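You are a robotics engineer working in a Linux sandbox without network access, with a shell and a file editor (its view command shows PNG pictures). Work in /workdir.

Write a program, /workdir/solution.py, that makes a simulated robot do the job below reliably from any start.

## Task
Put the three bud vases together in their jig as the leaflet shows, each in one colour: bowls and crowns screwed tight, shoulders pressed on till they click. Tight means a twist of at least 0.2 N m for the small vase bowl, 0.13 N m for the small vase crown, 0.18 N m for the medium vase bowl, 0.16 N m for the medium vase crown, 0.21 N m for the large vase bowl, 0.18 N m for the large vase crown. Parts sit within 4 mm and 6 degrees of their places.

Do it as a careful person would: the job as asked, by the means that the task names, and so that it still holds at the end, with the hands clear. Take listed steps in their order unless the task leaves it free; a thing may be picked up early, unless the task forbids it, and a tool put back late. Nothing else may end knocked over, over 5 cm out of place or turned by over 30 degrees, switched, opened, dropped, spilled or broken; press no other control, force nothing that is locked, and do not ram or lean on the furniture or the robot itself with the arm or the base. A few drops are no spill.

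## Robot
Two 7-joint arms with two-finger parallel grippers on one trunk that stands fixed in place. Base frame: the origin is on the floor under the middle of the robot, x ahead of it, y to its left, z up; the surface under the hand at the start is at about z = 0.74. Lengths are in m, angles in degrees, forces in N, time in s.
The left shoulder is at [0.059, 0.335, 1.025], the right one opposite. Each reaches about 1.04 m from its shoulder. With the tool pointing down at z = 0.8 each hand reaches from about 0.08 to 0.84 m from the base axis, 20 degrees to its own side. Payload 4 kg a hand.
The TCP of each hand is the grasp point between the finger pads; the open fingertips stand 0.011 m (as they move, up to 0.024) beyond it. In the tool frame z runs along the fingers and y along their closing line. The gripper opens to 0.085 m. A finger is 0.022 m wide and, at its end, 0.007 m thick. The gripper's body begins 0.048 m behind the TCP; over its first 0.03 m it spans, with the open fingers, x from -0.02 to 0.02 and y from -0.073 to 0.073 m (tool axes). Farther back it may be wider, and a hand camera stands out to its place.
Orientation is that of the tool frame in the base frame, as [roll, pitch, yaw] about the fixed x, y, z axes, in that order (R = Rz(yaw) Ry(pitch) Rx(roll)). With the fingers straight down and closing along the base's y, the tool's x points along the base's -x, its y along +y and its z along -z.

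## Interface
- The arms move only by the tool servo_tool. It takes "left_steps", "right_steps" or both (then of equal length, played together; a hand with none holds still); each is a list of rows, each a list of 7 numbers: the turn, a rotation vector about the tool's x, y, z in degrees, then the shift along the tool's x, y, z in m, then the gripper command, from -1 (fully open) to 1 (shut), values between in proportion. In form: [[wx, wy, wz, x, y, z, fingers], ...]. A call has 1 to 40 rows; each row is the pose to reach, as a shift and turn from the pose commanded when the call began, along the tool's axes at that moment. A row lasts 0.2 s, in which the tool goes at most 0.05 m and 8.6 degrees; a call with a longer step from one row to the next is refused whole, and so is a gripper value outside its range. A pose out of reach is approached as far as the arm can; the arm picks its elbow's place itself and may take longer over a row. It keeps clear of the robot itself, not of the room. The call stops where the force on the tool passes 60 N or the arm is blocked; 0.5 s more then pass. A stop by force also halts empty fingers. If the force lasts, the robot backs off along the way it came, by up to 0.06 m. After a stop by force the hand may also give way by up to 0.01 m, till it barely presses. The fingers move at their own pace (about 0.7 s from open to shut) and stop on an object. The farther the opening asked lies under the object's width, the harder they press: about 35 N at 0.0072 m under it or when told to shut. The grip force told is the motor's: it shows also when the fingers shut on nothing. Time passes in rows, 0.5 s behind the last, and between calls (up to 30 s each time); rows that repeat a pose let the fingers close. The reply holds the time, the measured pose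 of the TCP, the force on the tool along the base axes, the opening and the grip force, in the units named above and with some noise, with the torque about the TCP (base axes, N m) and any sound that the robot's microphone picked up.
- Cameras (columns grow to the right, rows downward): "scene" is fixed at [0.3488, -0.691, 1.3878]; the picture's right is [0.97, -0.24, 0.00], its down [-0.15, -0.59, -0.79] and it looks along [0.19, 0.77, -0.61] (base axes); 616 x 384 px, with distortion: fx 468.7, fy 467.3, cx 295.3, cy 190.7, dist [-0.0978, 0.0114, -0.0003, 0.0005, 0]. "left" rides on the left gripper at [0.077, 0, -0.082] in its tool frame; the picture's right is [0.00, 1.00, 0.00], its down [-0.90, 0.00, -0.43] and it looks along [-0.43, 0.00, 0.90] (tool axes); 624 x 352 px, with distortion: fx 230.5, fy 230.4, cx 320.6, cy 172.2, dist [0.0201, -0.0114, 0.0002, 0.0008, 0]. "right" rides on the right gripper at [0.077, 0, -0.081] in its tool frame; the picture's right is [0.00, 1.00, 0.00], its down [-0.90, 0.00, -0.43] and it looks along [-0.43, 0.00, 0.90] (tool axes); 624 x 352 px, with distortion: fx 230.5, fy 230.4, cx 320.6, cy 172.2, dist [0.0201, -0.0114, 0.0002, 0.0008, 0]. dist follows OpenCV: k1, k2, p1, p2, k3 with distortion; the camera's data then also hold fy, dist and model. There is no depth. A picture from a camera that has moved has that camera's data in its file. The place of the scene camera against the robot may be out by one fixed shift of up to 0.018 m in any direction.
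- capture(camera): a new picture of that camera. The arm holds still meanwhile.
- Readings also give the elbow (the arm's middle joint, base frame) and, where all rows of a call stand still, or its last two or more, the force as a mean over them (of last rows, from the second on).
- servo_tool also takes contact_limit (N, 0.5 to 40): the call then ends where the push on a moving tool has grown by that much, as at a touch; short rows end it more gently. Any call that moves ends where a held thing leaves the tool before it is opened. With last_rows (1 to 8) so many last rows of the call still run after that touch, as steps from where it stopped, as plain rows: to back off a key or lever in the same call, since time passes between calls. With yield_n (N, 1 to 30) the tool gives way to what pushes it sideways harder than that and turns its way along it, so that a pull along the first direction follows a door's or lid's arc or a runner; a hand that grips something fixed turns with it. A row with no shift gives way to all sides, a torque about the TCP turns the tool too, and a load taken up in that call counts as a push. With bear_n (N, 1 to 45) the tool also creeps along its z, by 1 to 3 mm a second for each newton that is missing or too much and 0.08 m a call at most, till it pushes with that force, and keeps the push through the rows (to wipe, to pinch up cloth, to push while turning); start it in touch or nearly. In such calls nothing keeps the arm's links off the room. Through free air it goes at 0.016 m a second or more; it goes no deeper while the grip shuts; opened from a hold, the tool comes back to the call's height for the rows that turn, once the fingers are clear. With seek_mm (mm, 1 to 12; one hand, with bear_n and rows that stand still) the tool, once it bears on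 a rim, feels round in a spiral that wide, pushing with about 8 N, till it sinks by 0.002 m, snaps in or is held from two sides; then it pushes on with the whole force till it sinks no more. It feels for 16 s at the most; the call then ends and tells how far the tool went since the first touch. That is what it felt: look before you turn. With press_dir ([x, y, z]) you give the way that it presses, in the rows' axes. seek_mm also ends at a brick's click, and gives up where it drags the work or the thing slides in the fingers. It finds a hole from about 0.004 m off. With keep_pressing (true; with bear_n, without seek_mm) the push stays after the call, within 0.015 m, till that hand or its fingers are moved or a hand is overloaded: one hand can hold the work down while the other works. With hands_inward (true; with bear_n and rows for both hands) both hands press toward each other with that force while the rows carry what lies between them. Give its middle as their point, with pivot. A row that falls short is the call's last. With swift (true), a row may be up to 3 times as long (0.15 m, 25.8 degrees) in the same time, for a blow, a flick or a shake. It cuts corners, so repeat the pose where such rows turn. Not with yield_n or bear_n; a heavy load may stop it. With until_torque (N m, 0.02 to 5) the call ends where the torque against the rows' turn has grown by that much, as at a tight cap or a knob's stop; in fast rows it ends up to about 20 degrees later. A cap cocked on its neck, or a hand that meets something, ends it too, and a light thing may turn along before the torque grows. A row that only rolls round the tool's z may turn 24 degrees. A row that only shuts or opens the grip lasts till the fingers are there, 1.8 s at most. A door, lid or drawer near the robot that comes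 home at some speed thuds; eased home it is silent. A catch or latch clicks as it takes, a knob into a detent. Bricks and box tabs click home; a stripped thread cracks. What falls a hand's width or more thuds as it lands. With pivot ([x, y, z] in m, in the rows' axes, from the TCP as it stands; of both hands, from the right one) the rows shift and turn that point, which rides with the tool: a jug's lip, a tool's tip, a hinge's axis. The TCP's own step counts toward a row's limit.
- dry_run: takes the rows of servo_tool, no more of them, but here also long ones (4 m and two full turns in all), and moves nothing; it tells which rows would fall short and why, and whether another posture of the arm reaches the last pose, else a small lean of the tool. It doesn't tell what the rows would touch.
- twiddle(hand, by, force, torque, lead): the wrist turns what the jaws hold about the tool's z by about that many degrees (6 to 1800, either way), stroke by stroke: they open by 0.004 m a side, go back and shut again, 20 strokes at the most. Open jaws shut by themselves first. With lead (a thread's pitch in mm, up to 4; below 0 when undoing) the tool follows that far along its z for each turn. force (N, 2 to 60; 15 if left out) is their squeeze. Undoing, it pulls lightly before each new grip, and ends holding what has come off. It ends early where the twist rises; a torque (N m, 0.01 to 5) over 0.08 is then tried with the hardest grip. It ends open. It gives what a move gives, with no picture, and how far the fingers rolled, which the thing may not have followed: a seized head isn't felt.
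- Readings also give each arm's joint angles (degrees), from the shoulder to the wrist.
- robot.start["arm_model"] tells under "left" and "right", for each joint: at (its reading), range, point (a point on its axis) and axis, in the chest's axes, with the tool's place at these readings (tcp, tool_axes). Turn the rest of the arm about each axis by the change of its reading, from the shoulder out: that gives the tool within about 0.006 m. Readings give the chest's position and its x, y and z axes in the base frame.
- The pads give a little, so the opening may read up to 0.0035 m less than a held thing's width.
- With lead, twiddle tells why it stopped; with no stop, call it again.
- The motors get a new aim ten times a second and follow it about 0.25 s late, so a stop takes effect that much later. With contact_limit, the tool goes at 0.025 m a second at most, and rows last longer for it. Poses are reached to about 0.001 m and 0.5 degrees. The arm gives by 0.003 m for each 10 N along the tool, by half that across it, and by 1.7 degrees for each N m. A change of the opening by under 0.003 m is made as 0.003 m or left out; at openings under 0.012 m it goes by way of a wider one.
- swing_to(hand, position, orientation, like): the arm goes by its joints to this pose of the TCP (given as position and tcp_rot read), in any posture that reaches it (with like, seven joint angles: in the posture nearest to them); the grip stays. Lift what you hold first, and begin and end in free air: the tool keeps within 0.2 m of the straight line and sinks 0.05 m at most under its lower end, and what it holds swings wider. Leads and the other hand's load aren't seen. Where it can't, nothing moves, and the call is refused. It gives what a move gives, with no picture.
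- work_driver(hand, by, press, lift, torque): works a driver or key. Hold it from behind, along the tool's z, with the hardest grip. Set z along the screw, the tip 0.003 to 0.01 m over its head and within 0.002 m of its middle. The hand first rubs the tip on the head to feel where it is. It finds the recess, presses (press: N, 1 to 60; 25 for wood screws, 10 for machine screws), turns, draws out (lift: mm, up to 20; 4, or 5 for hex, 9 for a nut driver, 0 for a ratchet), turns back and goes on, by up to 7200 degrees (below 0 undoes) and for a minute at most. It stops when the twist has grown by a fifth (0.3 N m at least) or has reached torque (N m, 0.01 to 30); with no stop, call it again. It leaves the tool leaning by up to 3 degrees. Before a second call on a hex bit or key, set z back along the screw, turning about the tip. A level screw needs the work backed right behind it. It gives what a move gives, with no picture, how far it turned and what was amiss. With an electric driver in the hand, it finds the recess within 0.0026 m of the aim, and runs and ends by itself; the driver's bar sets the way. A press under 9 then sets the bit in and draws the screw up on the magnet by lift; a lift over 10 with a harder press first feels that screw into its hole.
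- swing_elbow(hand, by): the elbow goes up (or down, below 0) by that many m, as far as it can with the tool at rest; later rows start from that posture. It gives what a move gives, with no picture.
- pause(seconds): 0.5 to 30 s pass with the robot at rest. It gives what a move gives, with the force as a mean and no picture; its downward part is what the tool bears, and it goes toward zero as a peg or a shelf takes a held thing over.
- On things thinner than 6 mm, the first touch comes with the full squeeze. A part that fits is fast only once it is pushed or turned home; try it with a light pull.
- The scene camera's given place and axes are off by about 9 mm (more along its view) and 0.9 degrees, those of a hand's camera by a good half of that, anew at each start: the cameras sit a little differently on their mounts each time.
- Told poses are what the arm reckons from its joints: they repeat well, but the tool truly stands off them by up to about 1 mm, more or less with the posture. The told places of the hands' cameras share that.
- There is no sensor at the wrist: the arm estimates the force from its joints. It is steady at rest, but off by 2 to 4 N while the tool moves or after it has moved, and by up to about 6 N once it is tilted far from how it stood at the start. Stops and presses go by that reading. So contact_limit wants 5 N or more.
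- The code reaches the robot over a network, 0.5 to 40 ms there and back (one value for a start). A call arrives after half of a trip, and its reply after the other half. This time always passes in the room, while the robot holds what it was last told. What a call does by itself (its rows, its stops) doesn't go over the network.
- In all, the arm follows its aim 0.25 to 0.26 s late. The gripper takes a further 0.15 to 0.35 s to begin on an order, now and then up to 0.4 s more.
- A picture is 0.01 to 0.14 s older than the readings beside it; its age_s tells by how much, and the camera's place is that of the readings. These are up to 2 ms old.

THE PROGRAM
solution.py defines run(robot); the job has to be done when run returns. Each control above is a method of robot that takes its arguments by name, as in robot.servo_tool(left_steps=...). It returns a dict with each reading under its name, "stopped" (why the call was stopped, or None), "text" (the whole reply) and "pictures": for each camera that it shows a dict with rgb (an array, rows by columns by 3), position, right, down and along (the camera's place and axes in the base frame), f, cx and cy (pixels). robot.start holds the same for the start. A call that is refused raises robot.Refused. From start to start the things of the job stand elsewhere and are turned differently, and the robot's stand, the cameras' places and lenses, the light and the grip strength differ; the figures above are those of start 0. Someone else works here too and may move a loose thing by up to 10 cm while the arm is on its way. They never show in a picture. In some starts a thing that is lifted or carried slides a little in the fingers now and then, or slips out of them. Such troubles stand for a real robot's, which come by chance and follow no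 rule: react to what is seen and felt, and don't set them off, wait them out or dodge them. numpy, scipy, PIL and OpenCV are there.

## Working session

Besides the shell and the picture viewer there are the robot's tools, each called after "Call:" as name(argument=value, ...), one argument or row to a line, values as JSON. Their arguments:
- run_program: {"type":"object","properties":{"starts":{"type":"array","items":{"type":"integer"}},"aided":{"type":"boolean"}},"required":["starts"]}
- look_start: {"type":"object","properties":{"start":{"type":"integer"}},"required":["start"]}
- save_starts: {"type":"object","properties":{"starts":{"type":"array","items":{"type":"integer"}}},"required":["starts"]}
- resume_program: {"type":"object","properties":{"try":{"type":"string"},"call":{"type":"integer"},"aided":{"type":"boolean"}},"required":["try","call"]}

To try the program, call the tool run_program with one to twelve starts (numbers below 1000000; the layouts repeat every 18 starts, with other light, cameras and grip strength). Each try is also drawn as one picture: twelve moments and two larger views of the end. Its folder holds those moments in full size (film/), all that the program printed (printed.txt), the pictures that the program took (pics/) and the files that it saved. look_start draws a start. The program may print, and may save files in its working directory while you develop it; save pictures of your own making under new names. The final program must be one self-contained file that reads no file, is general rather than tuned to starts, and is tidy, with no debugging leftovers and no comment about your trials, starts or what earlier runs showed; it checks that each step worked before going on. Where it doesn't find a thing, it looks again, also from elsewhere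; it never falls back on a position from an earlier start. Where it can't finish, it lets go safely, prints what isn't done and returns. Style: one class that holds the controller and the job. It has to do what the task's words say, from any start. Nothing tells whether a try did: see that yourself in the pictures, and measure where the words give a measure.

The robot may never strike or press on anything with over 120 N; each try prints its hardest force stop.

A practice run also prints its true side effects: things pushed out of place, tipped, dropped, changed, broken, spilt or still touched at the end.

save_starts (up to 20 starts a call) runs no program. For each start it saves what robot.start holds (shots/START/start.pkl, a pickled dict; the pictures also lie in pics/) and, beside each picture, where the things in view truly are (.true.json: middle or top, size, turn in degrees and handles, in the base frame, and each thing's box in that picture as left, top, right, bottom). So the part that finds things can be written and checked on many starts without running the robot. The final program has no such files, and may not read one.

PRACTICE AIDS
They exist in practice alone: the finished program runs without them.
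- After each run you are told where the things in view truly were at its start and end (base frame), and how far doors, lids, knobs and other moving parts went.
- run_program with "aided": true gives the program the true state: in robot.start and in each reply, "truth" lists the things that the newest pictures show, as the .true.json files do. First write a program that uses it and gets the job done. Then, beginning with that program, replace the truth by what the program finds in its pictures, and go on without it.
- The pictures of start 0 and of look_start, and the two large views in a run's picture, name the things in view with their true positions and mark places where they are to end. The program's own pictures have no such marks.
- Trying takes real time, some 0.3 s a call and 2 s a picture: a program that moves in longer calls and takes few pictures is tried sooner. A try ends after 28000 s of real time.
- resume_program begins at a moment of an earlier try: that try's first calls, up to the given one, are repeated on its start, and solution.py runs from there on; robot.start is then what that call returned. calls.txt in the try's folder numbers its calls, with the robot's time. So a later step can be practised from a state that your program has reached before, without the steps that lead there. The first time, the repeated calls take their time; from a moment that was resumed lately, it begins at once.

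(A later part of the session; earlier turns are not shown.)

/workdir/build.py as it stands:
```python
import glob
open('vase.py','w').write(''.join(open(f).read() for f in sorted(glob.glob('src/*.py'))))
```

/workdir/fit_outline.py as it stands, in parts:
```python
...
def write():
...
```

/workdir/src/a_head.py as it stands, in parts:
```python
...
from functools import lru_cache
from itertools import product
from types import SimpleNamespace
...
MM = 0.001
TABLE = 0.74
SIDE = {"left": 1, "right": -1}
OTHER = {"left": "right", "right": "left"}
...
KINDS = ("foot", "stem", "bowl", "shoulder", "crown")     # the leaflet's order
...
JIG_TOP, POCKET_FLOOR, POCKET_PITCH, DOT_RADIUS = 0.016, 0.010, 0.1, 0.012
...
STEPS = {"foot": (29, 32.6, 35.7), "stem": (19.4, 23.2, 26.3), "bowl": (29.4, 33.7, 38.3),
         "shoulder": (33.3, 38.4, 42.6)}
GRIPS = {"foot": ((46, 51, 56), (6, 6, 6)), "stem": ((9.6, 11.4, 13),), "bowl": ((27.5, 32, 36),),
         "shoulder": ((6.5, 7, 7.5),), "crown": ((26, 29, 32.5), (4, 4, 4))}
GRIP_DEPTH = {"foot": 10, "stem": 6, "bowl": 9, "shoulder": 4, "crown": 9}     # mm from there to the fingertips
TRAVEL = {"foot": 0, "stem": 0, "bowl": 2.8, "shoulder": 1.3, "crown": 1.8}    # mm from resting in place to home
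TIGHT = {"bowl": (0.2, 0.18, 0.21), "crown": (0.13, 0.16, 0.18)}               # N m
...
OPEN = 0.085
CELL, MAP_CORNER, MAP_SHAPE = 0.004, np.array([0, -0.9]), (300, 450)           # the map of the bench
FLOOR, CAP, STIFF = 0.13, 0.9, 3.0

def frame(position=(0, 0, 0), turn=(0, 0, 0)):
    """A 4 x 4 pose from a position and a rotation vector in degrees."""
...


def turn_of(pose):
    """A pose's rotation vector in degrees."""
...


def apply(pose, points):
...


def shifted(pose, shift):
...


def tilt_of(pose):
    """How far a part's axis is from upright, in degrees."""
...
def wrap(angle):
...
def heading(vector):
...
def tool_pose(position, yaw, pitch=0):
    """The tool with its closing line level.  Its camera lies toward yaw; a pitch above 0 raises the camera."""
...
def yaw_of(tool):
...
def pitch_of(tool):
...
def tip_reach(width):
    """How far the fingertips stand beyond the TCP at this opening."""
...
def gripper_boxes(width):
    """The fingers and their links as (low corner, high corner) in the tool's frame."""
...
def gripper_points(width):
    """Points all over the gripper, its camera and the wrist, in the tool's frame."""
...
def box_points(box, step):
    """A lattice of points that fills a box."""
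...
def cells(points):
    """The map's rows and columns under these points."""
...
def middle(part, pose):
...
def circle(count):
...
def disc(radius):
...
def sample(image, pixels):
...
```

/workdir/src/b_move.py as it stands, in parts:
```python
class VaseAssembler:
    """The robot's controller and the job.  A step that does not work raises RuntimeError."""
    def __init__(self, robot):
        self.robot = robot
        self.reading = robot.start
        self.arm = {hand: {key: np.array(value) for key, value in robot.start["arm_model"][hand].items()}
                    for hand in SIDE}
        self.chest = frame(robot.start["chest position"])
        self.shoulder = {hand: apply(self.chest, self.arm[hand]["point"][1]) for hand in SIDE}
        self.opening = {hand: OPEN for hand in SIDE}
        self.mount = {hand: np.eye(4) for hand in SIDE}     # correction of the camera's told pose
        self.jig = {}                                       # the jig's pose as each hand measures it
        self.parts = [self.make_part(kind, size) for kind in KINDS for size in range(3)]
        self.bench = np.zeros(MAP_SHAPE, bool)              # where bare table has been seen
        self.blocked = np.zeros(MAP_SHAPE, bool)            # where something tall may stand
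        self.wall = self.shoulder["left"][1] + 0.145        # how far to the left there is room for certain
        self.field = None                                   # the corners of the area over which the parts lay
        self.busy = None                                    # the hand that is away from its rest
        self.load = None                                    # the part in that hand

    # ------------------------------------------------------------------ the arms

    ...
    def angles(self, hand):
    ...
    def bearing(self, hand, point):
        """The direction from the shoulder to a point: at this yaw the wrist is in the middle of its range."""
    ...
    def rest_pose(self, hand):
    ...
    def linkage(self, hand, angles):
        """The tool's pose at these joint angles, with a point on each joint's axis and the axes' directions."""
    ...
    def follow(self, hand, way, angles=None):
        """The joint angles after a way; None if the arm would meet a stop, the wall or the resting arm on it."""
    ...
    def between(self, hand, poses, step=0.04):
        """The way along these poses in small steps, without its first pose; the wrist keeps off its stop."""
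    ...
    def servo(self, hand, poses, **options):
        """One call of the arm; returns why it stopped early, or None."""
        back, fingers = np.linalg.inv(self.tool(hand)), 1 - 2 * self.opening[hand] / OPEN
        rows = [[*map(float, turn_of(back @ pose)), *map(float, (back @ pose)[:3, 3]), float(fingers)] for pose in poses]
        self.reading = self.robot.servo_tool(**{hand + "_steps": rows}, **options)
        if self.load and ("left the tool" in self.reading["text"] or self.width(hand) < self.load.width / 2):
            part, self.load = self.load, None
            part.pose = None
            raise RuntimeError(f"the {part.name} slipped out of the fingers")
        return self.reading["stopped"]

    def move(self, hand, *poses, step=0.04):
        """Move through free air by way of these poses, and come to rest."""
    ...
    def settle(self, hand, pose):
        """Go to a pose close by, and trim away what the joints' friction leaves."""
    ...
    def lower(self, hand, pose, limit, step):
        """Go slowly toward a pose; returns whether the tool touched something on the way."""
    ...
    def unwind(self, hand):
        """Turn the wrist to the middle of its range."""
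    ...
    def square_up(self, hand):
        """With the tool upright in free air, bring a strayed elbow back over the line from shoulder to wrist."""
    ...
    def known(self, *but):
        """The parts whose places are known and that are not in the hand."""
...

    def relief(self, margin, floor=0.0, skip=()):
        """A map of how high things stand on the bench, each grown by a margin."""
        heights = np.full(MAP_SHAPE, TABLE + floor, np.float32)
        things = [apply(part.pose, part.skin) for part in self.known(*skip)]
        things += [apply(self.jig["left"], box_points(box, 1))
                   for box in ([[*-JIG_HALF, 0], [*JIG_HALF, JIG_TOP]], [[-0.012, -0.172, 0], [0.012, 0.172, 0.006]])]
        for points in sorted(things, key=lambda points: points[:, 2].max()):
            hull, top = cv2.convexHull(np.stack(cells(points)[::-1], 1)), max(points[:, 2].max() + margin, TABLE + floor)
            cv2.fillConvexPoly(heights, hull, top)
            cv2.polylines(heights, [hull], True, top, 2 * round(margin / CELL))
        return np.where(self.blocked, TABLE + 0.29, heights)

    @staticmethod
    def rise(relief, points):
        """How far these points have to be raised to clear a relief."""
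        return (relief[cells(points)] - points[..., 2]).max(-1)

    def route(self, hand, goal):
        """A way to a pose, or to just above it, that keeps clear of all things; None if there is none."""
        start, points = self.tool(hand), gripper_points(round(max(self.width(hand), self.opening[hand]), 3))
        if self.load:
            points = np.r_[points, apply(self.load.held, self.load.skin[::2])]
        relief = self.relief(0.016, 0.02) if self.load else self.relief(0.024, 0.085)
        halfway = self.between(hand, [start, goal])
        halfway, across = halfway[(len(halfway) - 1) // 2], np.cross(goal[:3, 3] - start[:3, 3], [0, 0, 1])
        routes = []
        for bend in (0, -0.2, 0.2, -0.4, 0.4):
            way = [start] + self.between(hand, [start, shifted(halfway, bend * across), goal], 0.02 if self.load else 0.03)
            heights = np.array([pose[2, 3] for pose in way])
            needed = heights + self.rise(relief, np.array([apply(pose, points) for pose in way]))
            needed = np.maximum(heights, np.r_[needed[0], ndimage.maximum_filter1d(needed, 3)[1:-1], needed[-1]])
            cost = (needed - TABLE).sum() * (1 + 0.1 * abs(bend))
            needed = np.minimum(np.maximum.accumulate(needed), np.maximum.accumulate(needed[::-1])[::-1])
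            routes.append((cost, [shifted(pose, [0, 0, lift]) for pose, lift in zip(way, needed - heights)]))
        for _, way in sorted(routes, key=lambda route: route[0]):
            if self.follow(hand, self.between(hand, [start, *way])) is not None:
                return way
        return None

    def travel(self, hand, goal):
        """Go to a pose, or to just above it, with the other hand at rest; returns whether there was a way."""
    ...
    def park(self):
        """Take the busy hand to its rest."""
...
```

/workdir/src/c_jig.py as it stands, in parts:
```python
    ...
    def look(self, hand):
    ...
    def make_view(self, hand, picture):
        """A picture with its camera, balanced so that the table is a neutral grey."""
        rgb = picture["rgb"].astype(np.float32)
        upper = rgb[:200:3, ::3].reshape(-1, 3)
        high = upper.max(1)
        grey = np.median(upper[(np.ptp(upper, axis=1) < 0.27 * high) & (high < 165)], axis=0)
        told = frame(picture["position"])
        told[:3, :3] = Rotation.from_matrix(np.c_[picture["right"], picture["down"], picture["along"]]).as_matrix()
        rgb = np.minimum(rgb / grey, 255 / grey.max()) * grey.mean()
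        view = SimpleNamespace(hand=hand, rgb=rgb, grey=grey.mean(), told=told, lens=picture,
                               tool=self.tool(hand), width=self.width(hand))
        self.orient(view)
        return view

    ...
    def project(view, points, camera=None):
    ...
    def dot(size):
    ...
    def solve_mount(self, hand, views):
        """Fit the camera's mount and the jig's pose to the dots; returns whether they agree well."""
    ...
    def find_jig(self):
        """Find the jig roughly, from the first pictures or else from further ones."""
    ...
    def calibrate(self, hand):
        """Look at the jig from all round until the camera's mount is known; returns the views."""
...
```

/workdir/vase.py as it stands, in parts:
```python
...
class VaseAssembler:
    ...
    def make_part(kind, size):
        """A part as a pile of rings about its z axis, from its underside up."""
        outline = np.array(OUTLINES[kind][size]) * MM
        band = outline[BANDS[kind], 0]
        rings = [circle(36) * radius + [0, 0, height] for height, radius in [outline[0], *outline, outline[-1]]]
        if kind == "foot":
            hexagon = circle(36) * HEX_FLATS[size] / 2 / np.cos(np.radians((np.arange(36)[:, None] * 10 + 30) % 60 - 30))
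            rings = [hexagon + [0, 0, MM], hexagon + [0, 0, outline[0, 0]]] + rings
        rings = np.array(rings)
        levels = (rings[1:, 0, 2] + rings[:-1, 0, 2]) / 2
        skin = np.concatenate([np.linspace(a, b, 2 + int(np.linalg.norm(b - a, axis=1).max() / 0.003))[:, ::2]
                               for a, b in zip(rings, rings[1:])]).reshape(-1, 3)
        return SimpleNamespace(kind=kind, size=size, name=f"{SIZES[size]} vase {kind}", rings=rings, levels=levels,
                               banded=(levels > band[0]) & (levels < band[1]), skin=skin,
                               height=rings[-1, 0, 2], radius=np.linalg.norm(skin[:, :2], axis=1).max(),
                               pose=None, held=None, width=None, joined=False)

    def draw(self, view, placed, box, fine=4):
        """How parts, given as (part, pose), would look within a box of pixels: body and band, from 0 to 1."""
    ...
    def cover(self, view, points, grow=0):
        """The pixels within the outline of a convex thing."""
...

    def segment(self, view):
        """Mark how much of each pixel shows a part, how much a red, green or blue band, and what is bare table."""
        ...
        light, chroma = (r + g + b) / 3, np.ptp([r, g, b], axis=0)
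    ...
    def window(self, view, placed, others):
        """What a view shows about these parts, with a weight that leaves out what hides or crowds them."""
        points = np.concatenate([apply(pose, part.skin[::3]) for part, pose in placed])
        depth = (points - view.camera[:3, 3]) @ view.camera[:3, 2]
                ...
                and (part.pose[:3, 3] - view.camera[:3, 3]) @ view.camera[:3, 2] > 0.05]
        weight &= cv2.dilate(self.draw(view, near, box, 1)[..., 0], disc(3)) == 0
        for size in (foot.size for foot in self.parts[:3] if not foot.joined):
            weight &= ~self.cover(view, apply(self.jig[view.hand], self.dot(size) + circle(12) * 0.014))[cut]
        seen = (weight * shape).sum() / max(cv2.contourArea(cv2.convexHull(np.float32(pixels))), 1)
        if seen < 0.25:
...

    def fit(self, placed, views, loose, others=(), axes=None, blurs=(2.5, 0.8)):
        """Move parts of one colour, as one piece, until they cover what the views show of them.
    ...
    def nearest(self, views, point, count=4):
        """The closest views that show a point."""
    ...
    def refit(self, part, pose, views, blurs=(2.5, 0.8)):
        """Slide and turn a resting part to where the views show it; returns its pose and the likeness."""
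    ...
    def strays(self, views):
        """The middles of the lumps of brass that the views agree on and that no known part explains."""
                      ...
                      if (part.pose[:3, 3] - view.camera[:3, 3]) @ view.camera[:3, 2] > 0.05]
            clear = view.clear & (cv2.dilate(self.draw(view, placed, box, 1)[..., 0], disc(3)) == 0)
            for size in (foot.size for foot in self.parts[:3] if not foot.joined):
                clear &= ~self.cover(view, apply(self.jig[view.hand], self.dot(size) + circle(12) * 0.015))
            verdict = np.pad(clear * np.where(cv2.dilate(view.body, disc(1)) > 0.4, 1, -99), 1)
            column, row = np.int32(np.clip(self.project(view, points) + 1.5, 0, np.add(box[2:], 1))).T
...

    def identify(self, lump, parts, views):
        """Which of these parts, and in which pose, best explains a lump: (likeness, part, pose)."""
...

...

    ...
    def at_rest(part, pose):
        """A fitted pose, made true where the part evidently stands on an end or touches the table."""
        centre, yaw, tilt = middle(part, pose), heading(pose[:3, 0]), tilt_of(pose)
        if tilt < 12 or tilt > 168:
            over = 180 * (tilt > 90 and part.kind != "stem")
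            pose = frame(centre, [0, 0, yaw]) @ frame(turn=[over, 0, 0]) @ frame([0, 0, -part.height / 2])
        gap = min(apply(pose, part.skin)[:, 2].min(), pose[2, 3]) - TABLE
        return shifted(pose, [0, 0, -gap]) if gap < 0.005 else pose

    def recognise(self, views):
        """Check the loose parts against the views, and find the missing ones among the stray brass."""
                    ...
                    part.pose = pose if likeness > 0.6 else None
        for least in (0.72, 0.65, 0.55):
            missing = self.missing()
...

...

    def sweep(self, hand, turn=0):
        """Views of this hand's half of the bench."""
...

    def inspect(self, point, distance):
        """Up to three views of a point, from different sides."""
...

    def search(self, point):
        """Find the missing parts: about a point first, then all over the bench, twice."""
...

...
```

View /workdir/v/c.png

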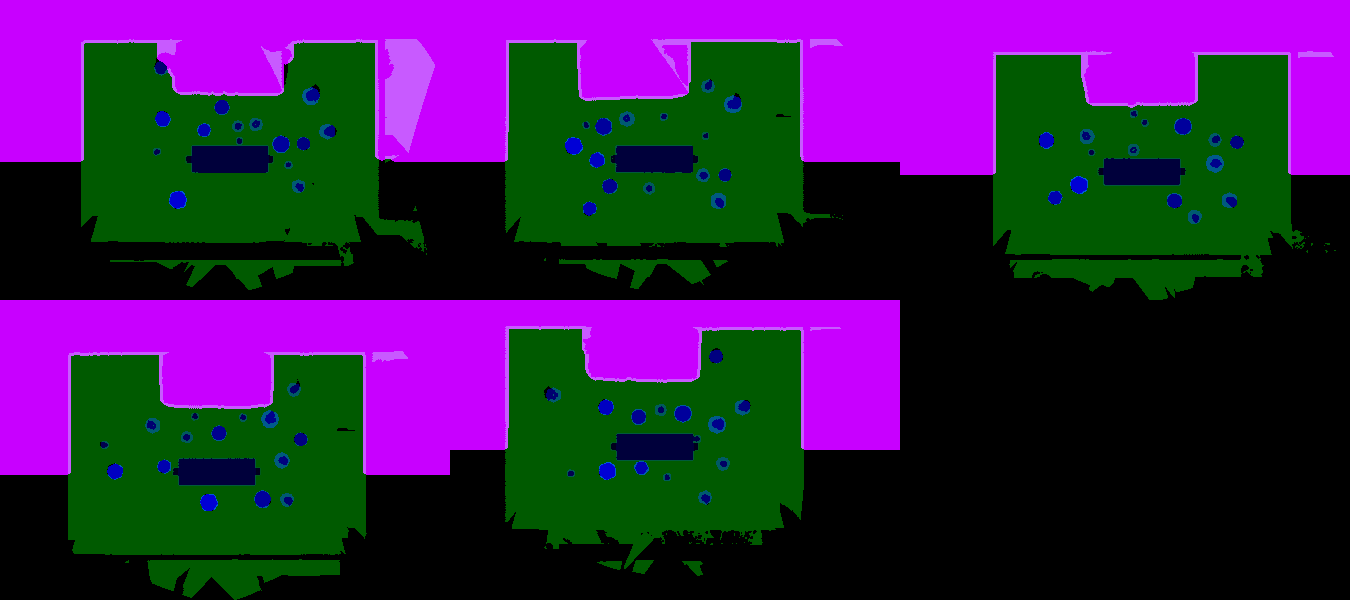

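```bash
cd /workdir; python3 - <<'E'
s=open('src/d_see.py').read()
s=s.replace(".max() / 0.003))[:, ::2]\n",".max() / 0.003))\n").replace("part.skin[::3]","part.skin[::5]")
s=s.replace('''        for size in (foot.size for foot in self.parts[:3] if not foot.joined):
            weight &= ~self.cover(view, apply(self.jig[view.hand], self.dot(size) + circle(12) * 0.014))[cut]
''','''        weight &= ~self.dots(view)[cut]
''')
s=s.replace('''        weight &= cv2.dilate(self.draw(view, near''','''        near += [entry for entry in view.load if entry[0] is not placed[0][0]]
        weight &= cv2.dilate(self.draw(view, near''')
s=s.replace('''    def segment(self, view):''','''    def dots(self, view):
        """The pixels of the coloured dots in the pockets that are still empty."""
        mask = np.zeros(view.rgb.shape[:2], bool)
        for foot in self.parts[:3]:
            if not self.on_seat(foot):
                mask |= self.cover(view, apply(self.jig[view.hand], self.dot(foot.size) + circle(12) * 0.015))
        return mask

    def segment(self, view):''')
open('src/d_see.py','w').write(s)
s=open('src/c_jig.py').read()
s=s.replace('''tool=self.tool(hand), width=self.width(hand))''','''tool=self.tool(hand), width=self.width(hand),
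                               load=[(self.load, self.tool(hand) @ self.load.held)] if self.load else [])''')
open('src/c_jig.py','w').write(s)
s=open('src/b_move.py').read()
s=s.replace("self.load.skin[::2]","self.load.skin[::5]")
s=s.replace("""        self.load = None                                    # the part in that hand
""","""        self.load = None                                    # the part in that hand
        self.trail = None                                   # where a missing part was last
""")
s=s.replace('''            part, self.load = self.load, None
            part.pose = None
            raise RuntimeError(f"the {part.name} slipped out of the fingers")
''','''            part, self.load = self.load, None
            part.pose = frame([*self.tool(hand)[:2, 3], TABLE])
            raise self.lose(part, "slipped out of the fingers")
''')
open('src/b_move.py','w').write(s)
s=open('src/e_find.py').read()
s=s.replace('''            clear = view.clear & (cv2.dilate(self.draw(view, placed, box, 1)[..., 0], disc(3)) == 0)
            for size in (foot.size for foot in self.parts[:3] if not foot.joined):
                clear &= ~self.cover(view, apply(self.jig[view.hand], self.dot(size) + circle(12) * 0.015))
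''','''            clear = view.clear & ~self.dots(view) & (cv2.dilate(self.draw(view, placed, box, 1)[..., 0], disc(3)) == 0)
''')
a=s.index('    def identify('); b=s.index('    @staticmethod\n    def at_rest')
s=s[:a]+'''    def identify(self, lump, views, tumbled):
        """Which missing part, and in which pose, best explains a lump: (likeness, part, pose)."""
        def best(guesses):
            rated = [(self.fit([guess], views[:2], [0] * 6, self.known(), blurs=(1,))[1] or -9, *guess)
                     for guess in guesses]
            return [guess for _, *guess in sorted(rated, key=lambda entry: -entry[0])[:5]]

        views, results = self.nearest(views, lump), []
        for part, pose in best((part, frame([*lump[:2], TABLE], [0, 0, yaw])) for part in self.missing()
                               for yaw in ((0, 30) if part.kind == "foot" else (0,))):
            pose, likeness = self.refit(part, pose, views, (5, 2.5, 0.8))
            results.append((likeness or 0, part, pose))
        if tumbled:
            turns = [(0, 0), (180, 0), *product((60, 90, 120), range(0, 360, 30))]
            for part, pose in best((part, frame(lump, [0, 0, yaw]) @ frame(turn=[0, tilt, 0])
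                                    @ frame([0, 0, -part.height / 2])) for part in self.missing() for tilt, yaw in turns):
                loose = [15, 15, 15, 40, 40, 20 * (part.kind == "foot")]
                pose = self.fit([(part, pose)], views, loose, self.known(), pose, (6, 3, 1))[0] @ pose
                pose, likeness = self.refit(part, self.at_rest(part, pose), views, (0.8,))
                results.append(((likeness or 0) - 0.04, part, pose))
        return max(results, key=lambda result: result[0])

'''+s[b:]
a=s.index('        for least in (0.72'); b=s.index('    def sweep(')
s=s[:a]+'''        for tumbled, least in ((False, 0.8), (False, 0.76), (True, 0.72), (True, 0.56)):
            for lump in self.strays(views)[:4 + 3 * len(self.missing())] if self.missing() else []:
                if self.missing() and not self.taken(lump, 0.8):
                    likeness, part, pose = self.identify(lump, views, tumbled)
                    if likeness > least and not self.taken(middle(part, pose), 0.8):
                        part.pose = pose
        self.map_bench(views)

    def taken(self, point, share):
        """Whether a point lies well within a known part."""
        return any(np.linalg.norm(point - middle(part, part.pose)) < share * part.radius + 0.008 for part in self.known())

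    def missing(self):
        return [part for part in self.parts if part.pose is None]

    def lose(self, part, why):
        """Forget where a part is; returns the error that tells why."""
        self.trail, part.pose = np.r_[part.pose[:2, 3], TABLE + 0.015], None
        return RuntimeError(f"the {part.name} {why}")

    def map_bench(self, views):
        """Learn where the table is bare, where the wall is, and where something tall may stand."""
        spots = np.dstack([*(np.indices(MAP_SHAPE) * CELL + MAP_CORNER[:, None, None]), np.full(MAP_SHAPE, TABLE)])
        for view in views:
            bare = sample(cv2.erode(np.uint8(view.table), disc(2)), self.project(view, spots)) > 0
            way = spots - view.camera[:3, 3]
            self.bench |= bare & (way @ view.camera[:3, 2] > 0.1) & (np.linalg.norm(way, axis=2) < 0.6)
        self.bench |= self.relief(0.012, walls=False) > TABLE + MM
        ground = ndimage.binary_fill_holes(cv2.morphologyEx(np.uint8(self.bench), cv2.MORPH_CLOSE, disc(3)))
        labels = ndimage.label(ground)[0]
        ground = labels == labels[cells(self.jig["left"][:3, 3])]
        self.wall = max(self.wall, spots[0, ground.sum(0) > 20, 1].max())
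        if not self.missing():
            beyond = np.maximum.accumulate(~ground & (spots[..., 0] > self.jig["left"][0, 3]), 0)
            self.blocked = cv2.dilate(np.uint8(beyond), disc(2)) > 0

'''+s[b:]
a=s.index('    def search(')
s=s[:a]+'''    def search(self):
        """Find the missing parts: about their last place first, then all over the bench, twice."""
        if self.missing() and self.trail is not None:
            self.recognise(self.inspect(self.trail, 0.17))
        for turn in (0, 25):
            if self.missing():
                views = self.sweep("left", turn) + self.sweep("right", turn)
                self.recognise(views)
                for lump in self.strays(views)[:4]:
                    if self.missing():
                        self.recognise(self.inspect(lump, 0.12))
        if self.missing():
            raise RuntimeError("not found: " + ", ".join(part.name for part in self.missing()))

    def survey(self):
        """Calibrate both cameras, find all parts and map the bench."""
        self.find_jig()
        for hand in SIDE:
            self.unwind(hand)
            self.square_up(hand)
        self.busy, views = "right", []
        for hand in SIDE:
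            own = self.calibrate(hand) + self.sweep(hand)
            self.solve_mount(hand, own)
            views += own
        self.bench[:] = False
        self.recognise(views)
        self.search()
        places = np.array([part.pose[:2, 3] for part in self.parts])
        self.field = (places.min(0), places.max(0))
'''
s=s.replace('''        if tilt < 12 or tilt > 168:
            over = 180 * (tilt > 90 and part.kind != "stem")
            pose = frame(centre, [0, 0, yaw]) @ frame(turn=[over, 0, 0]) @ frame([0, 0, -part.height / 2])
        gap = min(apply(pose, part.skin)[:, 2].min(), pose[2, 3]) - TABLE
''','''        if tilt < 12 or tilt > 168:
            over = 180 * (tilt > 90 and part.kind != "stem")
            pose = frame(centre, [0, 0, yaw]) @ frame(turn=[over, 0, 0]) @ frame([0, 0, -part.height / 2])
        gap = min(apply(pose, part.skin)[:, 2].min(), pose[2, 3]) - TABLE
''')
open('src/e_find.py','w').write(s)
s=open('src/b_move.py').read()
s=s.replace("def relief(self, margin, floor=0.0, skip=()):","def relief(self, margin, floor=0.0, skip=(), walls=True):")
s=s.replace("return np.where(self.blocked, TABLE + 0.29, heights)","return np.where(self.blocked & walls, TABLE + 0.29, heights)")
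s=s.replace("cv2.polylines(heights, [hull], True, top, 2 * round(margin / CELL))","cv2.polylines(heights, [hull], True, top, max(2 * round(margin / CELL), 1))")
s=s.replace("heights = np.full(MAP_SHAPE, TABLE + floor, np.float32)","heights = np.full(MAP_SHAPE, TABLE + floor)")
open('src/b_move.py','w').write(s)
E
cat > src/f_plan.py <<'E'

    # ------------------------------------------------------------------ planning

    def vase(self, part):
        """The parts that belong beneath this one, from the foot up."""
        return self.parts[part.size:3 * KINDS.index(part.kind):3]

    def seat(self, part, hand="left"):
        """The pose at which a part belongs."""
        if part.kind == "foot":
            return self.jig[hand] @ frame(self.dot(part.size), [0, 0, 30])
        below = self.vase(part)[-1]
        return below.pose @ frame([0, 0, STEPS[below.kind][part.size] * MM])

    def on_seat(self, part):
        return (part.pose is not None and part is not self.load and tilt_of(part.pose) < 1
                and (abs(part.pose[:3, 3] - self.seat(part)[:3, 3]) < [0.004, 0.004, 0.004]).all())

    def seated_tool(self, hand, part, held, yaw):
        """The tool's pose, at about this yaw, that brings a held part onto its seat."""
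        seat, grip = self.seat(part, hand), np.linalg.inv(held)
        turn = wrap(yaw - yaw_of(seat @ grip))
        return seat @ frame(turn=[0, 0, 60 * round(turn / 60) if part.kind == "foot" else turn]) @ grip

    @staticmethod
    def lowest(pose, points):
        return apply(pose, points)[:, 2].min()

    def hold(self, part, yaw, pitch, turn):
        """A grip on a part from this side, with which it can be set down after pitching by turn; or None."""
        pads = [(GRIP_DEPTH[part.kind], 0), *product((8, 5, 3), (0, 4, -4, 7, -7))]
        for heights, (depth, across) in product(GRIPS[part.kind], pads):
            height = heights[part.size] * MM
            tool = tool_pose(apply(part.pose, [0, 0, height]), yaw, pitch)
            breadth = 2 * abs(apply(np.linalg.inv(tool) @ part.pose, part.skin)[:, 1])
            width = round(breadth[abs(part.skin[:, 2] - height) < 0.003].max(), 3)
            tool = tool @ frame([across * MM, 0, depth * MM - tip_reach(width)])
            held, turned = np.linalg.inv(tool) @ part.pose, tool @ frame(turn=[0, turn, 0])
            skin, boxes = apply(held, part.skin), np.sort(gripper_boxes(width + 0.002), 1)
            bottom = self.lowest(tool, gripper_points(width))
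            if (bottom > TABLE + 0.002 and self.lowest(turned, gripper_points(width)) > self.lowest(turned, skin) - 0.003
                    and not ((skin > boxes[:, :1]) & (skin < boxes[:, 1:])).all(2).any()):
                passed = breadth[apply(part.pose, part.skin)[:, 2] > bottom].max()
                return SimpleNamespace(tool=tool, held=held, width=width, opening=round(np.clip(passed + 0.016, 0.03, OPEN), 3))
        return None

    def grasps(self, part, options):
        """The grasps that the arms can make, best first, from options of (cost, hand, yaw, pitch, turn)."""
        skip = [part, *self.vase(part) * self.on_seat(part)]
        reliefs = [(cost, self.relief(margin, skip=skip)) for cost, margin in ((0, 0.02), (0.8, 0.012), (2.5, 0.004))]
        queue, holds, tried = [], {}, set()
        for index, (cost, hand, yaw, pitch, _) in enumerate(options):
            stretch = self.stretch(hand, tool_pose(middle(part, part.pose) + [0, 0, 0.09], yaw, pitch))
            if stretch < 0.735:
                cost += abs(wrap(yaw - self.bearing(hand, part.pose[:3, 3]))) / 150 + max(stretch - 0.67, 0) * 40
                queue += [(cost + 0.3 * (hand != self.busy) + extra, index, relief) for extra, relief in reliefs]
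        for _, index, relief in sorted(queue, key=lambda entry: entry[0]):
            _, hand, yaw, pitch, turn = options[index]
            if index not in holds:
                holds[index] = self.hold(part, yaw, pitch, turn)
            plan = holds[index]
            if plan and index not in tried and self.rise(relief, apply(plan.tool, gripper_points(plan.opening))) <= 0:
                tried.add(index)
                plan.hand, plan.pitch, plan.above = hand, pitch + turn, shifted(plan.tool, [0, 0, 0.09])
                plan.angles = self.follow(hand, self.between(hand, [self.tool(hand), plan.above, plan.tool, plan.above]))
                if plan.angles is not None:
                    yield plan

    def joiners(self, part):
        """The hands that reach a part's seat well."""
        above = tool_pose(self.seat(part)[:3, 3] + [0, 0, 0.09], 0)
        stretches = {hand: self.stretch(hand, above) for hand in SIDE}
        return [hand for hand in SIDE if stretches[hand] <= max(0.7, min(stretches.values()))]

    def plan_joining(self, part):
        """A way to take an upright part from straight above and bring it to its seat, or None."""
        if tilt_of(part.pose) > 1:
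            return None
        yaws = sorted(range(-90, 91, 15), key=abs)
        options = [(0, hand, yaw + self.bearing(hand, part.pose[:3, 3]), 0, 0) for hand in self.joiners(part)
                   for yaw in range(-30 if self.on_seat(part) else -140, 141, 10)]
        reliefs = [self.relief(margin, skip=[part, *self.vase(part)]) for margin in (0.012, 0.004)]
        for plan in self.grasps(part, options):
            if self.on_seat(part):
                return plan
            for relief, plan.yaw in product(reliefs, yaws):
                goal = self.seated_tool(plan.hand, part, plan.held, plan.yaw)
                above, twist = shifted(goal, [0, 0, 0.06]), frame(turn=[0, 0, START_TURN * (part.kind in TIGHT)])
                way = [plan.above, above @ frame([-ASIDE, 0, 0]), above, goal, goal @ twist]
                if (abs(wrap(yaw_of(goal) - self.bearing(plan.hand, goal[:3, 3])) - turn_of(twist)[2]) < 150
                        and self.rise(relief, apply(goal, gripper_points(plan.opening))) <= 0
                        and self.follow(plan.hand, self.between(plan.hand, way), plan.angles) is not None):
                    return plan
        return None

    def spots(self, part, hands):
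        """Free places on the table for a part, first those close by where one of these hands takes it with ease."""
        room = ndimage.distance_transform_edt(self.relief(0, skip=[part]) <= TABLE) * CELL
        spots = box_points([[*self.field[0], TABLE], [*self.field[1], TABLE]], 0.02)
        awkward = np.min([np.maximum(abs(np.linalg.norm((spots - self.shoulder[hand])[:, :2], axis=1) - 0.5) - 0.12, 0)
                          + np.maximum(0.3 - np.linalg.norm((spots - self.rest_pose(OTHER[hand])[:3, 3])[:, :2], axis=1), 0)
                          for hand in hands], 0) + np.maximum(spots[:, 1] + 0.25 - self.wall, 0)
        room = room[cells(spots)] - part.radius
        cost = np.linalg.norm((spots - part.pose[:3, 3])[:, :2], axis=1) + 20 * awkward + 8 * np.maximum(0.05 - room, 0)
        return [spots[i] for i in np.argsort(cost) if room[i] > 0.015 and awkward[i] < 0.03]

    def plan_putting(self, part, plan, spots):
        """Add to a plan the tool's pose that sets the held part down at one of these spots; returns whether it could."""
        hand, relief, tries = plan.hand, self.relief(0.012, skip=[part]), 0
        skin, points = apply(plan.held, part.skin), gripper_points(plan.opening)
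        for spot in spots:
            goals = []
            for yaw in sorted(range(-120, 121, 20), key=abs):
                goal = tool_pose([0, 0, 0], yaw + self.bearing(hand, spot), plan.pitch)
                bottom = min(self.lowest(goal, skin), self.lowest(goal, gripper_points(plan.width)) - 0.002)
                goals.append(shifted(goal, spot - [*middle(part, goal @ plan.held)[:2], bottom]))
            for goal in goals:
                above = shifted(goal, [0, 0, 0.09])
                if (0.38 < self.stretch(hand, above) < 0.69 and self.rise(relief, apply(goal, points)) <= 0
                        and np.linalg.norm((spot - self.rest_pose(OTHER[hand])[:3, 3])[:2]) > 0.24):
                    if self.follow(hand, self.between(hand, [plan.above, above, goal]), plan.angles) is not None:
                        plan.goal = goal
                        return True
                    tries += 1
            if tries > 30:
                break
        return False

    def plan_moving(self, part, hands):
        """A way to set a part down, as upright as can be, where one of these hands takes it with ease; or None."""
        tilt, lean, options = tilt_of(part.pose), heading(part.pose[:3, 2]), []
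        for hand in SIDE:
            around = self.bearing(hand, part.pose[:3, 3]) + np.arange(-140, 141, 10)
            sides = [(lean, 1), (lean + 180, -1)] if 1 < tilt < 179 else product(around, (1, -1) if tilt > 90 else (0,))
            for (yaw, sign), pitch in product(sides, range(PITCHES[0], PITCHES[1] + 1, 5 if 1 < tilt < 179 else 10)):
                room = abs(PITCHES[sign > 0] - pitch)
                for turn in {min(tilt, room), min(max(tilt - 15, 0), room), 0} if sign else (0,):
                    left = tilt - turn
                    cost = min((left / 12) ** 2, 9) + max(left - 90, 0) / 3 + (abs(pitch) + abs(pitch + sign * turn)) / 25
                    options.append((cost, hand, yaw, pitch, sign * turn))
        spots = self.spots(part, hands)
        return next((plan for plan in islice(self.grasps(part, options), 40) if self.plan_putting(part, plan, spots)), None)
E
cat > src/g_handle.py <<'E'

    # ------------------------------------------------------------------ taking and setting down

    def confirm(self, part, view):
        """Measure a part's place from close by; returns how far that is from where it was thought to be."""
        if self.on_seat(part):
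            return np.zeros(3)
        before, (pose, likeness) = middle(part, part.pose), self.refit(part, part.pose, [view])
        if (likeness or 0) < 0.55:
            raise self.lose(part, "is not where it was")
        part.pose = pose
        return middle(part, pose) - before

    def pick(self, part, plan):
        """Take a part as planned; returns False if it has moved so far that a new plan is due."""
        hand, tool = plan.hand, plan.tool
        self.opening[hand] = plan.opening
        if not self.travel(hand, tool):
            raise RuntimeError(f"there is no way to the {part.name}")
        shift = self.confirm(part, self.look(hand))
        if np.linalg.norm(shift) > 0.005:
            return False
        tool = shifted(tool, shift)
        self.move(hand, shifted(tool, [0, 0, self.tool(hand)[2, 3] - tool[2, 3]]))
        if self.lower(hand, tool, 9, 0.005):
            raise self.lose(part, "is not where it was, or something is in the way")
        shift = self.confirm(part, self.look(hand))
        if np.linalg.norm(shift) > 0.005:
            return False
        self.settle(hand, shifted(tool, shift))
        self.grip(hand, 0)
        if not -0.006 < self.width(hand) - plan.width < 0.004 or self.width(hand) < plan.width / 2:
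            self.grip(hand, plan.opening)
            raise self.lose(part, "is not between the fingers")
        self.confirm(part, self.look(hand))
        part.held, part.width, self.load = np.linalg.inv(self.tool(hand)) @ part.pose, plan.width, part
        return True

    def release(self, hand):
        part, self.load = self.load, None
        part.pose = self.tool(hand) @ part.held
        self.grip(hand, max(part.width + 0.016, 0.03))

    def put(self, part, plan):
        """Set the held part down on the table."""
        if not self.travel(plan.hand, plan.goal):
            raise RuntimeError(f"there is no way to set the {part.name} down")
        self.lower(plan.hand, shifted(plan.goal, [0, 0, -0.003]), 6, 0.002)
        self.release(plan.hand)
        part.pose = self.at_rest(part, part.pose)
        if tilt_of(part.pose) > 1:
            self.grip(plan.hand, OPEN)
            self.lose(part, "is still to be righted")

    def let_go(self):
        """After a setback: set down what is held, or open the empty fingers a little."""
        hand, part = self.busy, self.load
        if part:
            tool = self.tool(hand)
            part.pose = tool @ part.held
            plan = SimpleNamespace(hand=hand, held=part.held, width=part.width, opening=round(min(part.width + 0.016, OPEN), 3),
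                                   pitch=pitch_of(tool), above=tool, angles=self.angles(hand))
            if not self.plan_putting(part, plan, self.spots(part, [hand])):
                raise RuntimeError(f"there is no place for the {part.name}")
            self.put(part, plan)
        elif hand and not self.opening[hand]:
            self.grip(hand, self.width(hand) + 0.012)
E
cat > src/h_join.py <<'E'

    # ------------------------------------------------------------------ joining

    def check_grip(self, view):
        """Make sure that the held part still sits in the fingers as it did."""
        part, pose = view.load[0]
        loose = [3, 1, 3, 0, 8, 8 * (part.kind == "foot")]
        motion, likeness = self.fit([(part, pose)], [view], loose, self.known(), view.tool)
        if likeness is not None and (np.linalg.norm((motion @ pose - pose)[:3, 3]) > 0.004 or tilt_of(motion) > 5):
            raise RuntimeError(f"the {part.name} has slid in the fingers")

    def measure(self, parts, views):
        """Measure where the joined parts of one vase stand; returns the likeness."""
        placed = [(part, part.pose) for part in parts]
        motion, likeness = self.fit(placed, views, [3, 3, 0, 0, 0, 0], self.known(*parts))
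        for part in parts:
            part.pose = motion @ part.pose
        return likeness

    def gap(self, hand, part):
        """How far the held part is above its seat."""
        return (self.tool(hand) @ part.held - self.seat(part, hand))[2, 3]

    def offer(self, part, plan):
        """Bring the held part over its seat and lower it until it rests there."""
        hand, vase = plan.hand, self.vase(part)
        top = max([below.pose[2, 3] + below.height for below in vase] + [TABLE + JIG_TOP])
        clear = top - self.seat(part, hand)[2, 3]

        def over(height):
            return shifted(self.seated_tool(hand, part, part.held, plan.yaw), [0, 0, height])

        if not self.travel(hand, over(clear + 0.016) @ frame([-ASIDE, 0, 0])):
            raise RuntimeError(f"there is no way to the seat of the {part.name}")
        views = [self.look(hand)]
        self.check_grip(views[-1])
        self.move(hand, over(clear + 0.016), step=0.02)
        views.append(self.look(hand))
        self.check_grip(views[-1])
        if vase:
            self.measure(vase, views)
        self.settle(hand, over(clear + 0.004))
        self.lower(hand, over(-0.004), 6, 0.002)
        resting = TRAVEL[part.kind] * MM
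        if self.gap(hand, part) > resting + 0.0015:
            self.servo(hand, [self.tool(hand)] * 4, bear_n=10, seek_mm=3)
        if not -0.004 < self.gap(hand, part) - resting < 0.002:
            raise RuntimeError(f"the {part.name} does not go into its place")

    def press(self, hand, part):
        """Push the held shoulder down until it clicks."""
        for force in (26, 34, 42):
            self.servo(hand, [self.tool(hand)] * 8, bear_n=force)
            if "snap" in self.reading["text"]:
                return self.release(hand)
        raise RuntimeError(f"the {part.name} does not click")

    def screw(self, hand, part):
        """Start the held part on its thread, and turn it until it is tight."""
        start = self.tool(hand)
        self.servo(hand, [start @ frame(turn=[0, 0, turn]) for turn in np.linspace(0, START_TURN, 14)], bear_n=5)
        part.pose, self.load = self.tool(hand) @ part.held, None
        self.opening[hand] = min(part.width + 0.012, OPEN)
        for _ in range(2):
            self.reading = self.robot.twiddle(hand=hand, by=1260, lead=1.0, torque=TIGHT[part.kind][part.size] + 0.17)
            if re.search("twist at the wrist rose|turns too hard", self.reading["text"]):
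                return self.grip(hand, self.opening[hand])
            if "hold nothing" in self.reading["text"]:
                break
        raise self.lose(part, "does not get tight")

    def check_joint(self, hand, part):
        """Look whether the part that was just let go sits on its seat."""
        part.pose = self.at_seat(hand, part)
        self.opening[hand] = OPEN if part.kind == "crown" else self.opening[hand]
        tool = self.tool(hand)
        self.travel(hand, tool_pose(part.pose[:3, 3] + [0, 0, part.height + 0.05], yaw_of(tool)) @ frame([0.01, 0, 0]))
        view = self.look(hand)
        self.measure([*self.vase(part), part], [view])
        likeness = self.fit([(part, part.pose)], [view], [0] * 6, self.known(part, *self.vase(part)), blurs=(1,))[1]
        if (likeness or 0) < 0.3:
            raise self.lose(part, "does not sit on its seat")

    def at_seat(self, hand, part):
        return self.seat(part, hand)

    def join(self, part, plan):
        hand = plan.hand
        if hasattr(plan, "yaw"):
            self.offer(part, plan)
        if part.kind in TIGHT:
            self.screw(hand, part)
        elif part.kind == "shoulder":
            self.press(hand, part)
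        else:
            self.release(hand)
        self.check_joint(hand, part)
        part.joined = True
E
cat > src/i_job.py <<'E'

    # ------------------------------------------------------------------ the job

    def advance(self, part):
        """Take the next step toward joining a part: join it, or else make it or its surroundings fit for that."""
        self.search()
        plan = self.plan_joining(part)
        if plan:
            if self.pick(part, plan):
                self.join(part, plan)
            return
        if tilt_of(part.pose) > 1:
            rough, centre, part.pose = part.pose, middle(part, part.pose), None
            self.recognise(self.inspect(centre, 0.1))
            part.pose = rough if part.pose is None else part.pose
            if tilt_of(part.pose) < 1:
                return
        plan = self.plan_moving(part, self.joiners(part))
        if not plan:
            self.recognise(self.inspect(middle(part, part.pose), 0.12))
            self.search()
            plan = self.plan_moving(part, self.joiners(part))
        if not plan:
            raise RuntimeError(f"the {part.name} cannot be taken")
        if self.pick(part, plan):
            self.put(part, plan)

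    def install(self, part):
        for _ in range(ATTEMPTS):
            try:
                self.let_go()
                self.advance(part)
            except (RuntimeError, self.robot.Refused) as trouble:
                print(f"setback: {trouble}")
            if part.joined:
                print(f"joined the {part.name}")
                return self.square_up(self.busy)
        raise RuntimeError(f"gave up on the {part.name}")

    def run(self):
        try:
            self.survey()
            for part in self.parts:
                self.install(part)
        except (RuntimeError, self.robot.Refused) as trouble:
            print(f"stopped: {trouble}")
        try:
            self.let_go()
            self.park()
        except (RuntimeError, self.robot.Refused) as trouble:
            print(f"the hand is not at its rest: {trouble}")
        undone = [part.name for part in self.parts if not part.joined]
        print("not joined: " + ", ".join(undone) if undone else "all three vases are put together")


def run(robot):
    VaseAssembler(robot).run()
E
python3 - <<'E'
s=open('/workdir/src/a_head.py').read()
s=s.replace("from itertools import product","from itertools import islice, product")
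s=s.replace("FLOOR, CAP, STIFF","PITCHES = (-35, 60)               # how far the tool may lean over the table\nASIDE = 0.05                      # from this far back the camera sees a seat past the held part\nSTART_TURN = 100                  # degrees by which a thread is started\nATTEMPTS = 14\nFLOOR, CAP, STIFF")
open('/workdir/src/a_head.py','w').write(s)
s=open('/workdir/src/f_plan.py').read()
s=s.replace("range(PITCHES[0], PITCHES[1] + 1, 5 if 1 < tilt < 179 else 10)","range(PITCHES[0], PITCHES[1] + 1, 5)")
open('/workdir/src/f_plan.py','w').write(s)
E
python3 build.py
cat > t_plan.py <<'E'
"""offline: plan every part of every layout from truth (arm states are simulated)"""
from vase import *
import pickle,glob,json,time,sys
np.set_printoptions(precision=3,suppress=True,linewidth=170)
def setup(k):
    st=pickle.load(open(f'shots/{k}/start.pkl','rb')); A=VaseAssembler(SimpleNamespace(start=st)); A.find_jig(); t={}
    for f in glob.glob(f'shots/{k}/**/*.true.json',recursive=True):
        d=json.load(open(f))
        for e in (d if isinstance(d,list) else d['things']): t[e['name']]=e
    for p in A.parts: p.pose=frame([*t[p.name]['centre'][:2],TABLE],[0,0,t[p.name]['yaw']])
    j=A.jig['left'][:3,3]; A.wall=j[1]+.596; x,y=np.indices(MAP_SHAPE)*CELL+MAP_CORNER[:,None,None]
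    A.blocked=((x>j[0]+.25)&(abs(y-j[1])<.235))|(x>j[0]+.46)|((abs(y-j[1])>.585)&(x>j[0]))
    P=np.array([p.pose[:2,3] for p in A.parts]); A.field=(P.min(0),P.max(0)); A.reading=dict(A.reading)
    for h in SIDE: rest(A,h)
    return A
def rest(A,h):
    R=A.rest_pose(h); b=A.bearing(h,R[:3,3]); q=np.array([-b*SIDE[h],10,0,100,0,70,b*SIDE[h]])
    for _ in range(15):
        T,p,a=A.linkage(h,q); J=np.r_[np.cross(a,T[:3,3]-p).T,a.T]; q=q+np.degrees(np.linalg.pinv(J)@np.r_[R[:3,3]-T[:3,3],np.radians(turn_of(R@np.linalg.inv(T)))])*.6
    A.reading.update({h+'_joint angles':q,h+'_position':R[:3,3],h+'_tcp_rot':Rotation.from_matrix(R[:3,:3]).as_euler('xyz',degrees=True)})
if __name__=='__main__':
  for k in map(int,sys.argv[1:] or range(18)):
    A=setup(k); out=[]; t=time.time()
    for p in A.parts:
        s=''
        for n in range(4):
            plan=A.plan_joining(p)
            if plan: s+=plan.hand[0].upper()+'%d'%plan.yaw; break
            plan=A.plan_moving(p,A.joiners(p))
            if not plan: s+='FAIL'+str(p.pose[:2,3]-A.jig['left'][:2,3]); break
            s+='%s%d>'%(plan.hand[0],plan.pitch); p.pose=A.at_rest(p,plan.goal@plan.held)
        p.pose=A.seat(p); p.joined=True; out.append(s)
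    print(k,A.jig['left'][:2,3],'%.0fs'%(time.time()-t),' '.join(out),flush=True)
E
python3 t_plan.py
```

```text
Traceback (most recent call last):
  File "/workdir/t_plan.py", line 27, in <module>
    plan=A.plan_joining(p)
  File "/workdir/vase.py", line 967, in plan_joining
    for plan in self.grasps(part, options):
                ~~~~~~~~~~~^^^^^^^^^^^^^^^
  File "/workdir/vase.py", line 933, in grasps
    skip = [part, *self.vase(part) * self.on_seat(part)]
                   ~~~~~~~~~~~~~~~~^~~~~~~~~~~~~~~~~~~~
TypeError: can't multiply sequence by non-int of type 'numpy.bool'
```

```bash
cd /workdir; sed -i 's/skip = \[part, \*self.vase(part) \* self.on_seat(part)\]/skip = [part] + (self.vase(part) if self.on_seat(part) else [])/' src/f_plan.py; python3 build.py; wc -l src/*.py vase.py; python3 t_plan.py
```

```text
   174 src/a_head.py
   214 src/b_move.py
   160 src/c_jig.py
   159 src/d_see.py
   177 src/e_find.py
   142 src/f_plan.py
    67 src/g_handle.py
    98 src/h_join.py
    57 src/i_job.py
  1248 vase.py
  2496 total
0 [0.509 0.078] 1s L0 L0 L0 l-20>L0 R0 L0 r0>L0 R0 R0 L0 L0 r-15>R-45 L0 R0 l25>L0
1 [ 0.551 -0.021] 1s L0 L0 L0 R0 L0 R0 R0 R0 r20>R0 R0 l-20>L0 R-45 R0 R0 FAIL[0.376 0.273]
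2 [ 0.56  -0.033] 1s L0 L0 l20>L0 L0 L0 l0>R0 R0 R0 R0 R0 L0 l5>R-45 l15>L0 R0 R0
3 [0.509 0.042] 1s L0 L0 L0 l50>L0 L0 r-15>R0 R0 R0 r-10>R0 R0 L0 L-45 L0 r25>R0 L0
4 [ 0.566 -0.042] 1s L0 L0 l0>R0 R0 L0 l40>R0 R0 L0 R0 R0 L0 R-30 L0 r45>R0 l0>R0
5 [0.617 0.081] 1s L0 L0 L0 FAIL[ 0.026 -0.17 ] L0 L0 L0 r10>L0 R0 FAIL[ 0.355 -0.247] L0 r15>R-45 l20>L0 L0 l20>R0
6 [ 0.608 -0.075] 1s L0 L0 l25>R0 R0 R0 l10>R0 r20>R0 R0 R0 R0 l15>R0 R-45 L0 r25>R0 l0>R0
7 [ 0.563 -0.033] 1s L0 L0 L0 l35>L0 L0 l0>R0 r40>R0 R0 R0 R0 R0 R-45 L0 R0 l5>R0
8 [ 0.611 -0.081] 1s L0 l0>R0 l25>R0 r20>R0 l20>R0 R0 r15>R0 R0 R0 R0 R0 R-45 L0 R0 l15>R0
9 [ 0.563 -0.024] 6s L0 L0 L0 L0 l15>L0 l-5>R0 r15>R0 R0 R0 R0 l40>L0 R-45 L0 r-15>R0 l10>R0
10 [ 0.611 -0.069] 1s L0 L0 l20>R0 r15>R0 l10>R0 R0 R0 R0 R0 r20>R0 l30>R0 r40>R-45 L0 r20>R0 l0>R0
11 [0.569 0.024] 1s L0 L0 L0 l25>L0 L0 L0 r0>L0 R0 R0 r0>L0 L0 R-45 r5>L0 FAIL[ 0.304 -0.262] l10>R0
12 [0.557 0.084] 1s L0 L0 L0 r0>L0 L0 l20>R0 L0 L0 r15>R0 L0 L0 L-45 L0 FAIL[ 0.296 -0.219] L0
13 [ 0.557 -0.123] 1s l25>L0 L0 l0>R0 L0 R0 R0 R0 r-5>R0 R0 R0 r-25>R0 R-45 l35>L0 R0 l0>R0
14 [ 0.554 -0.096] 1s L0 L0 l0>R0 L0 l-15>L0 R0 R0 L0 r35>R0 R0 R0 R-45 R0 R0 FAIL[0.323 0.261]
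15 [ 0.605 -0.015] 1s L0 L0 l0>R0 L0 l-20>L0 l0>R0 r10>L0 R0 R0 r-25>L0 l15>L0 r15>R-45 L0 L0 l0>R0
16 [ 0.557 -0.006] 1s L0 L0 L0 l-15>L0 R0 R-15 R0 L0 r-20>R0 r15>R0 R0 R-45 l45>L0 R0 FAIL[0.363 0.268]
17 [ 0.512 -0.072] 1s L0 L0 L0 L0 R0 r-20>R0 r-5>R0 R0 R0 R0 L0 R-45 R0 R0 l0>R0
```

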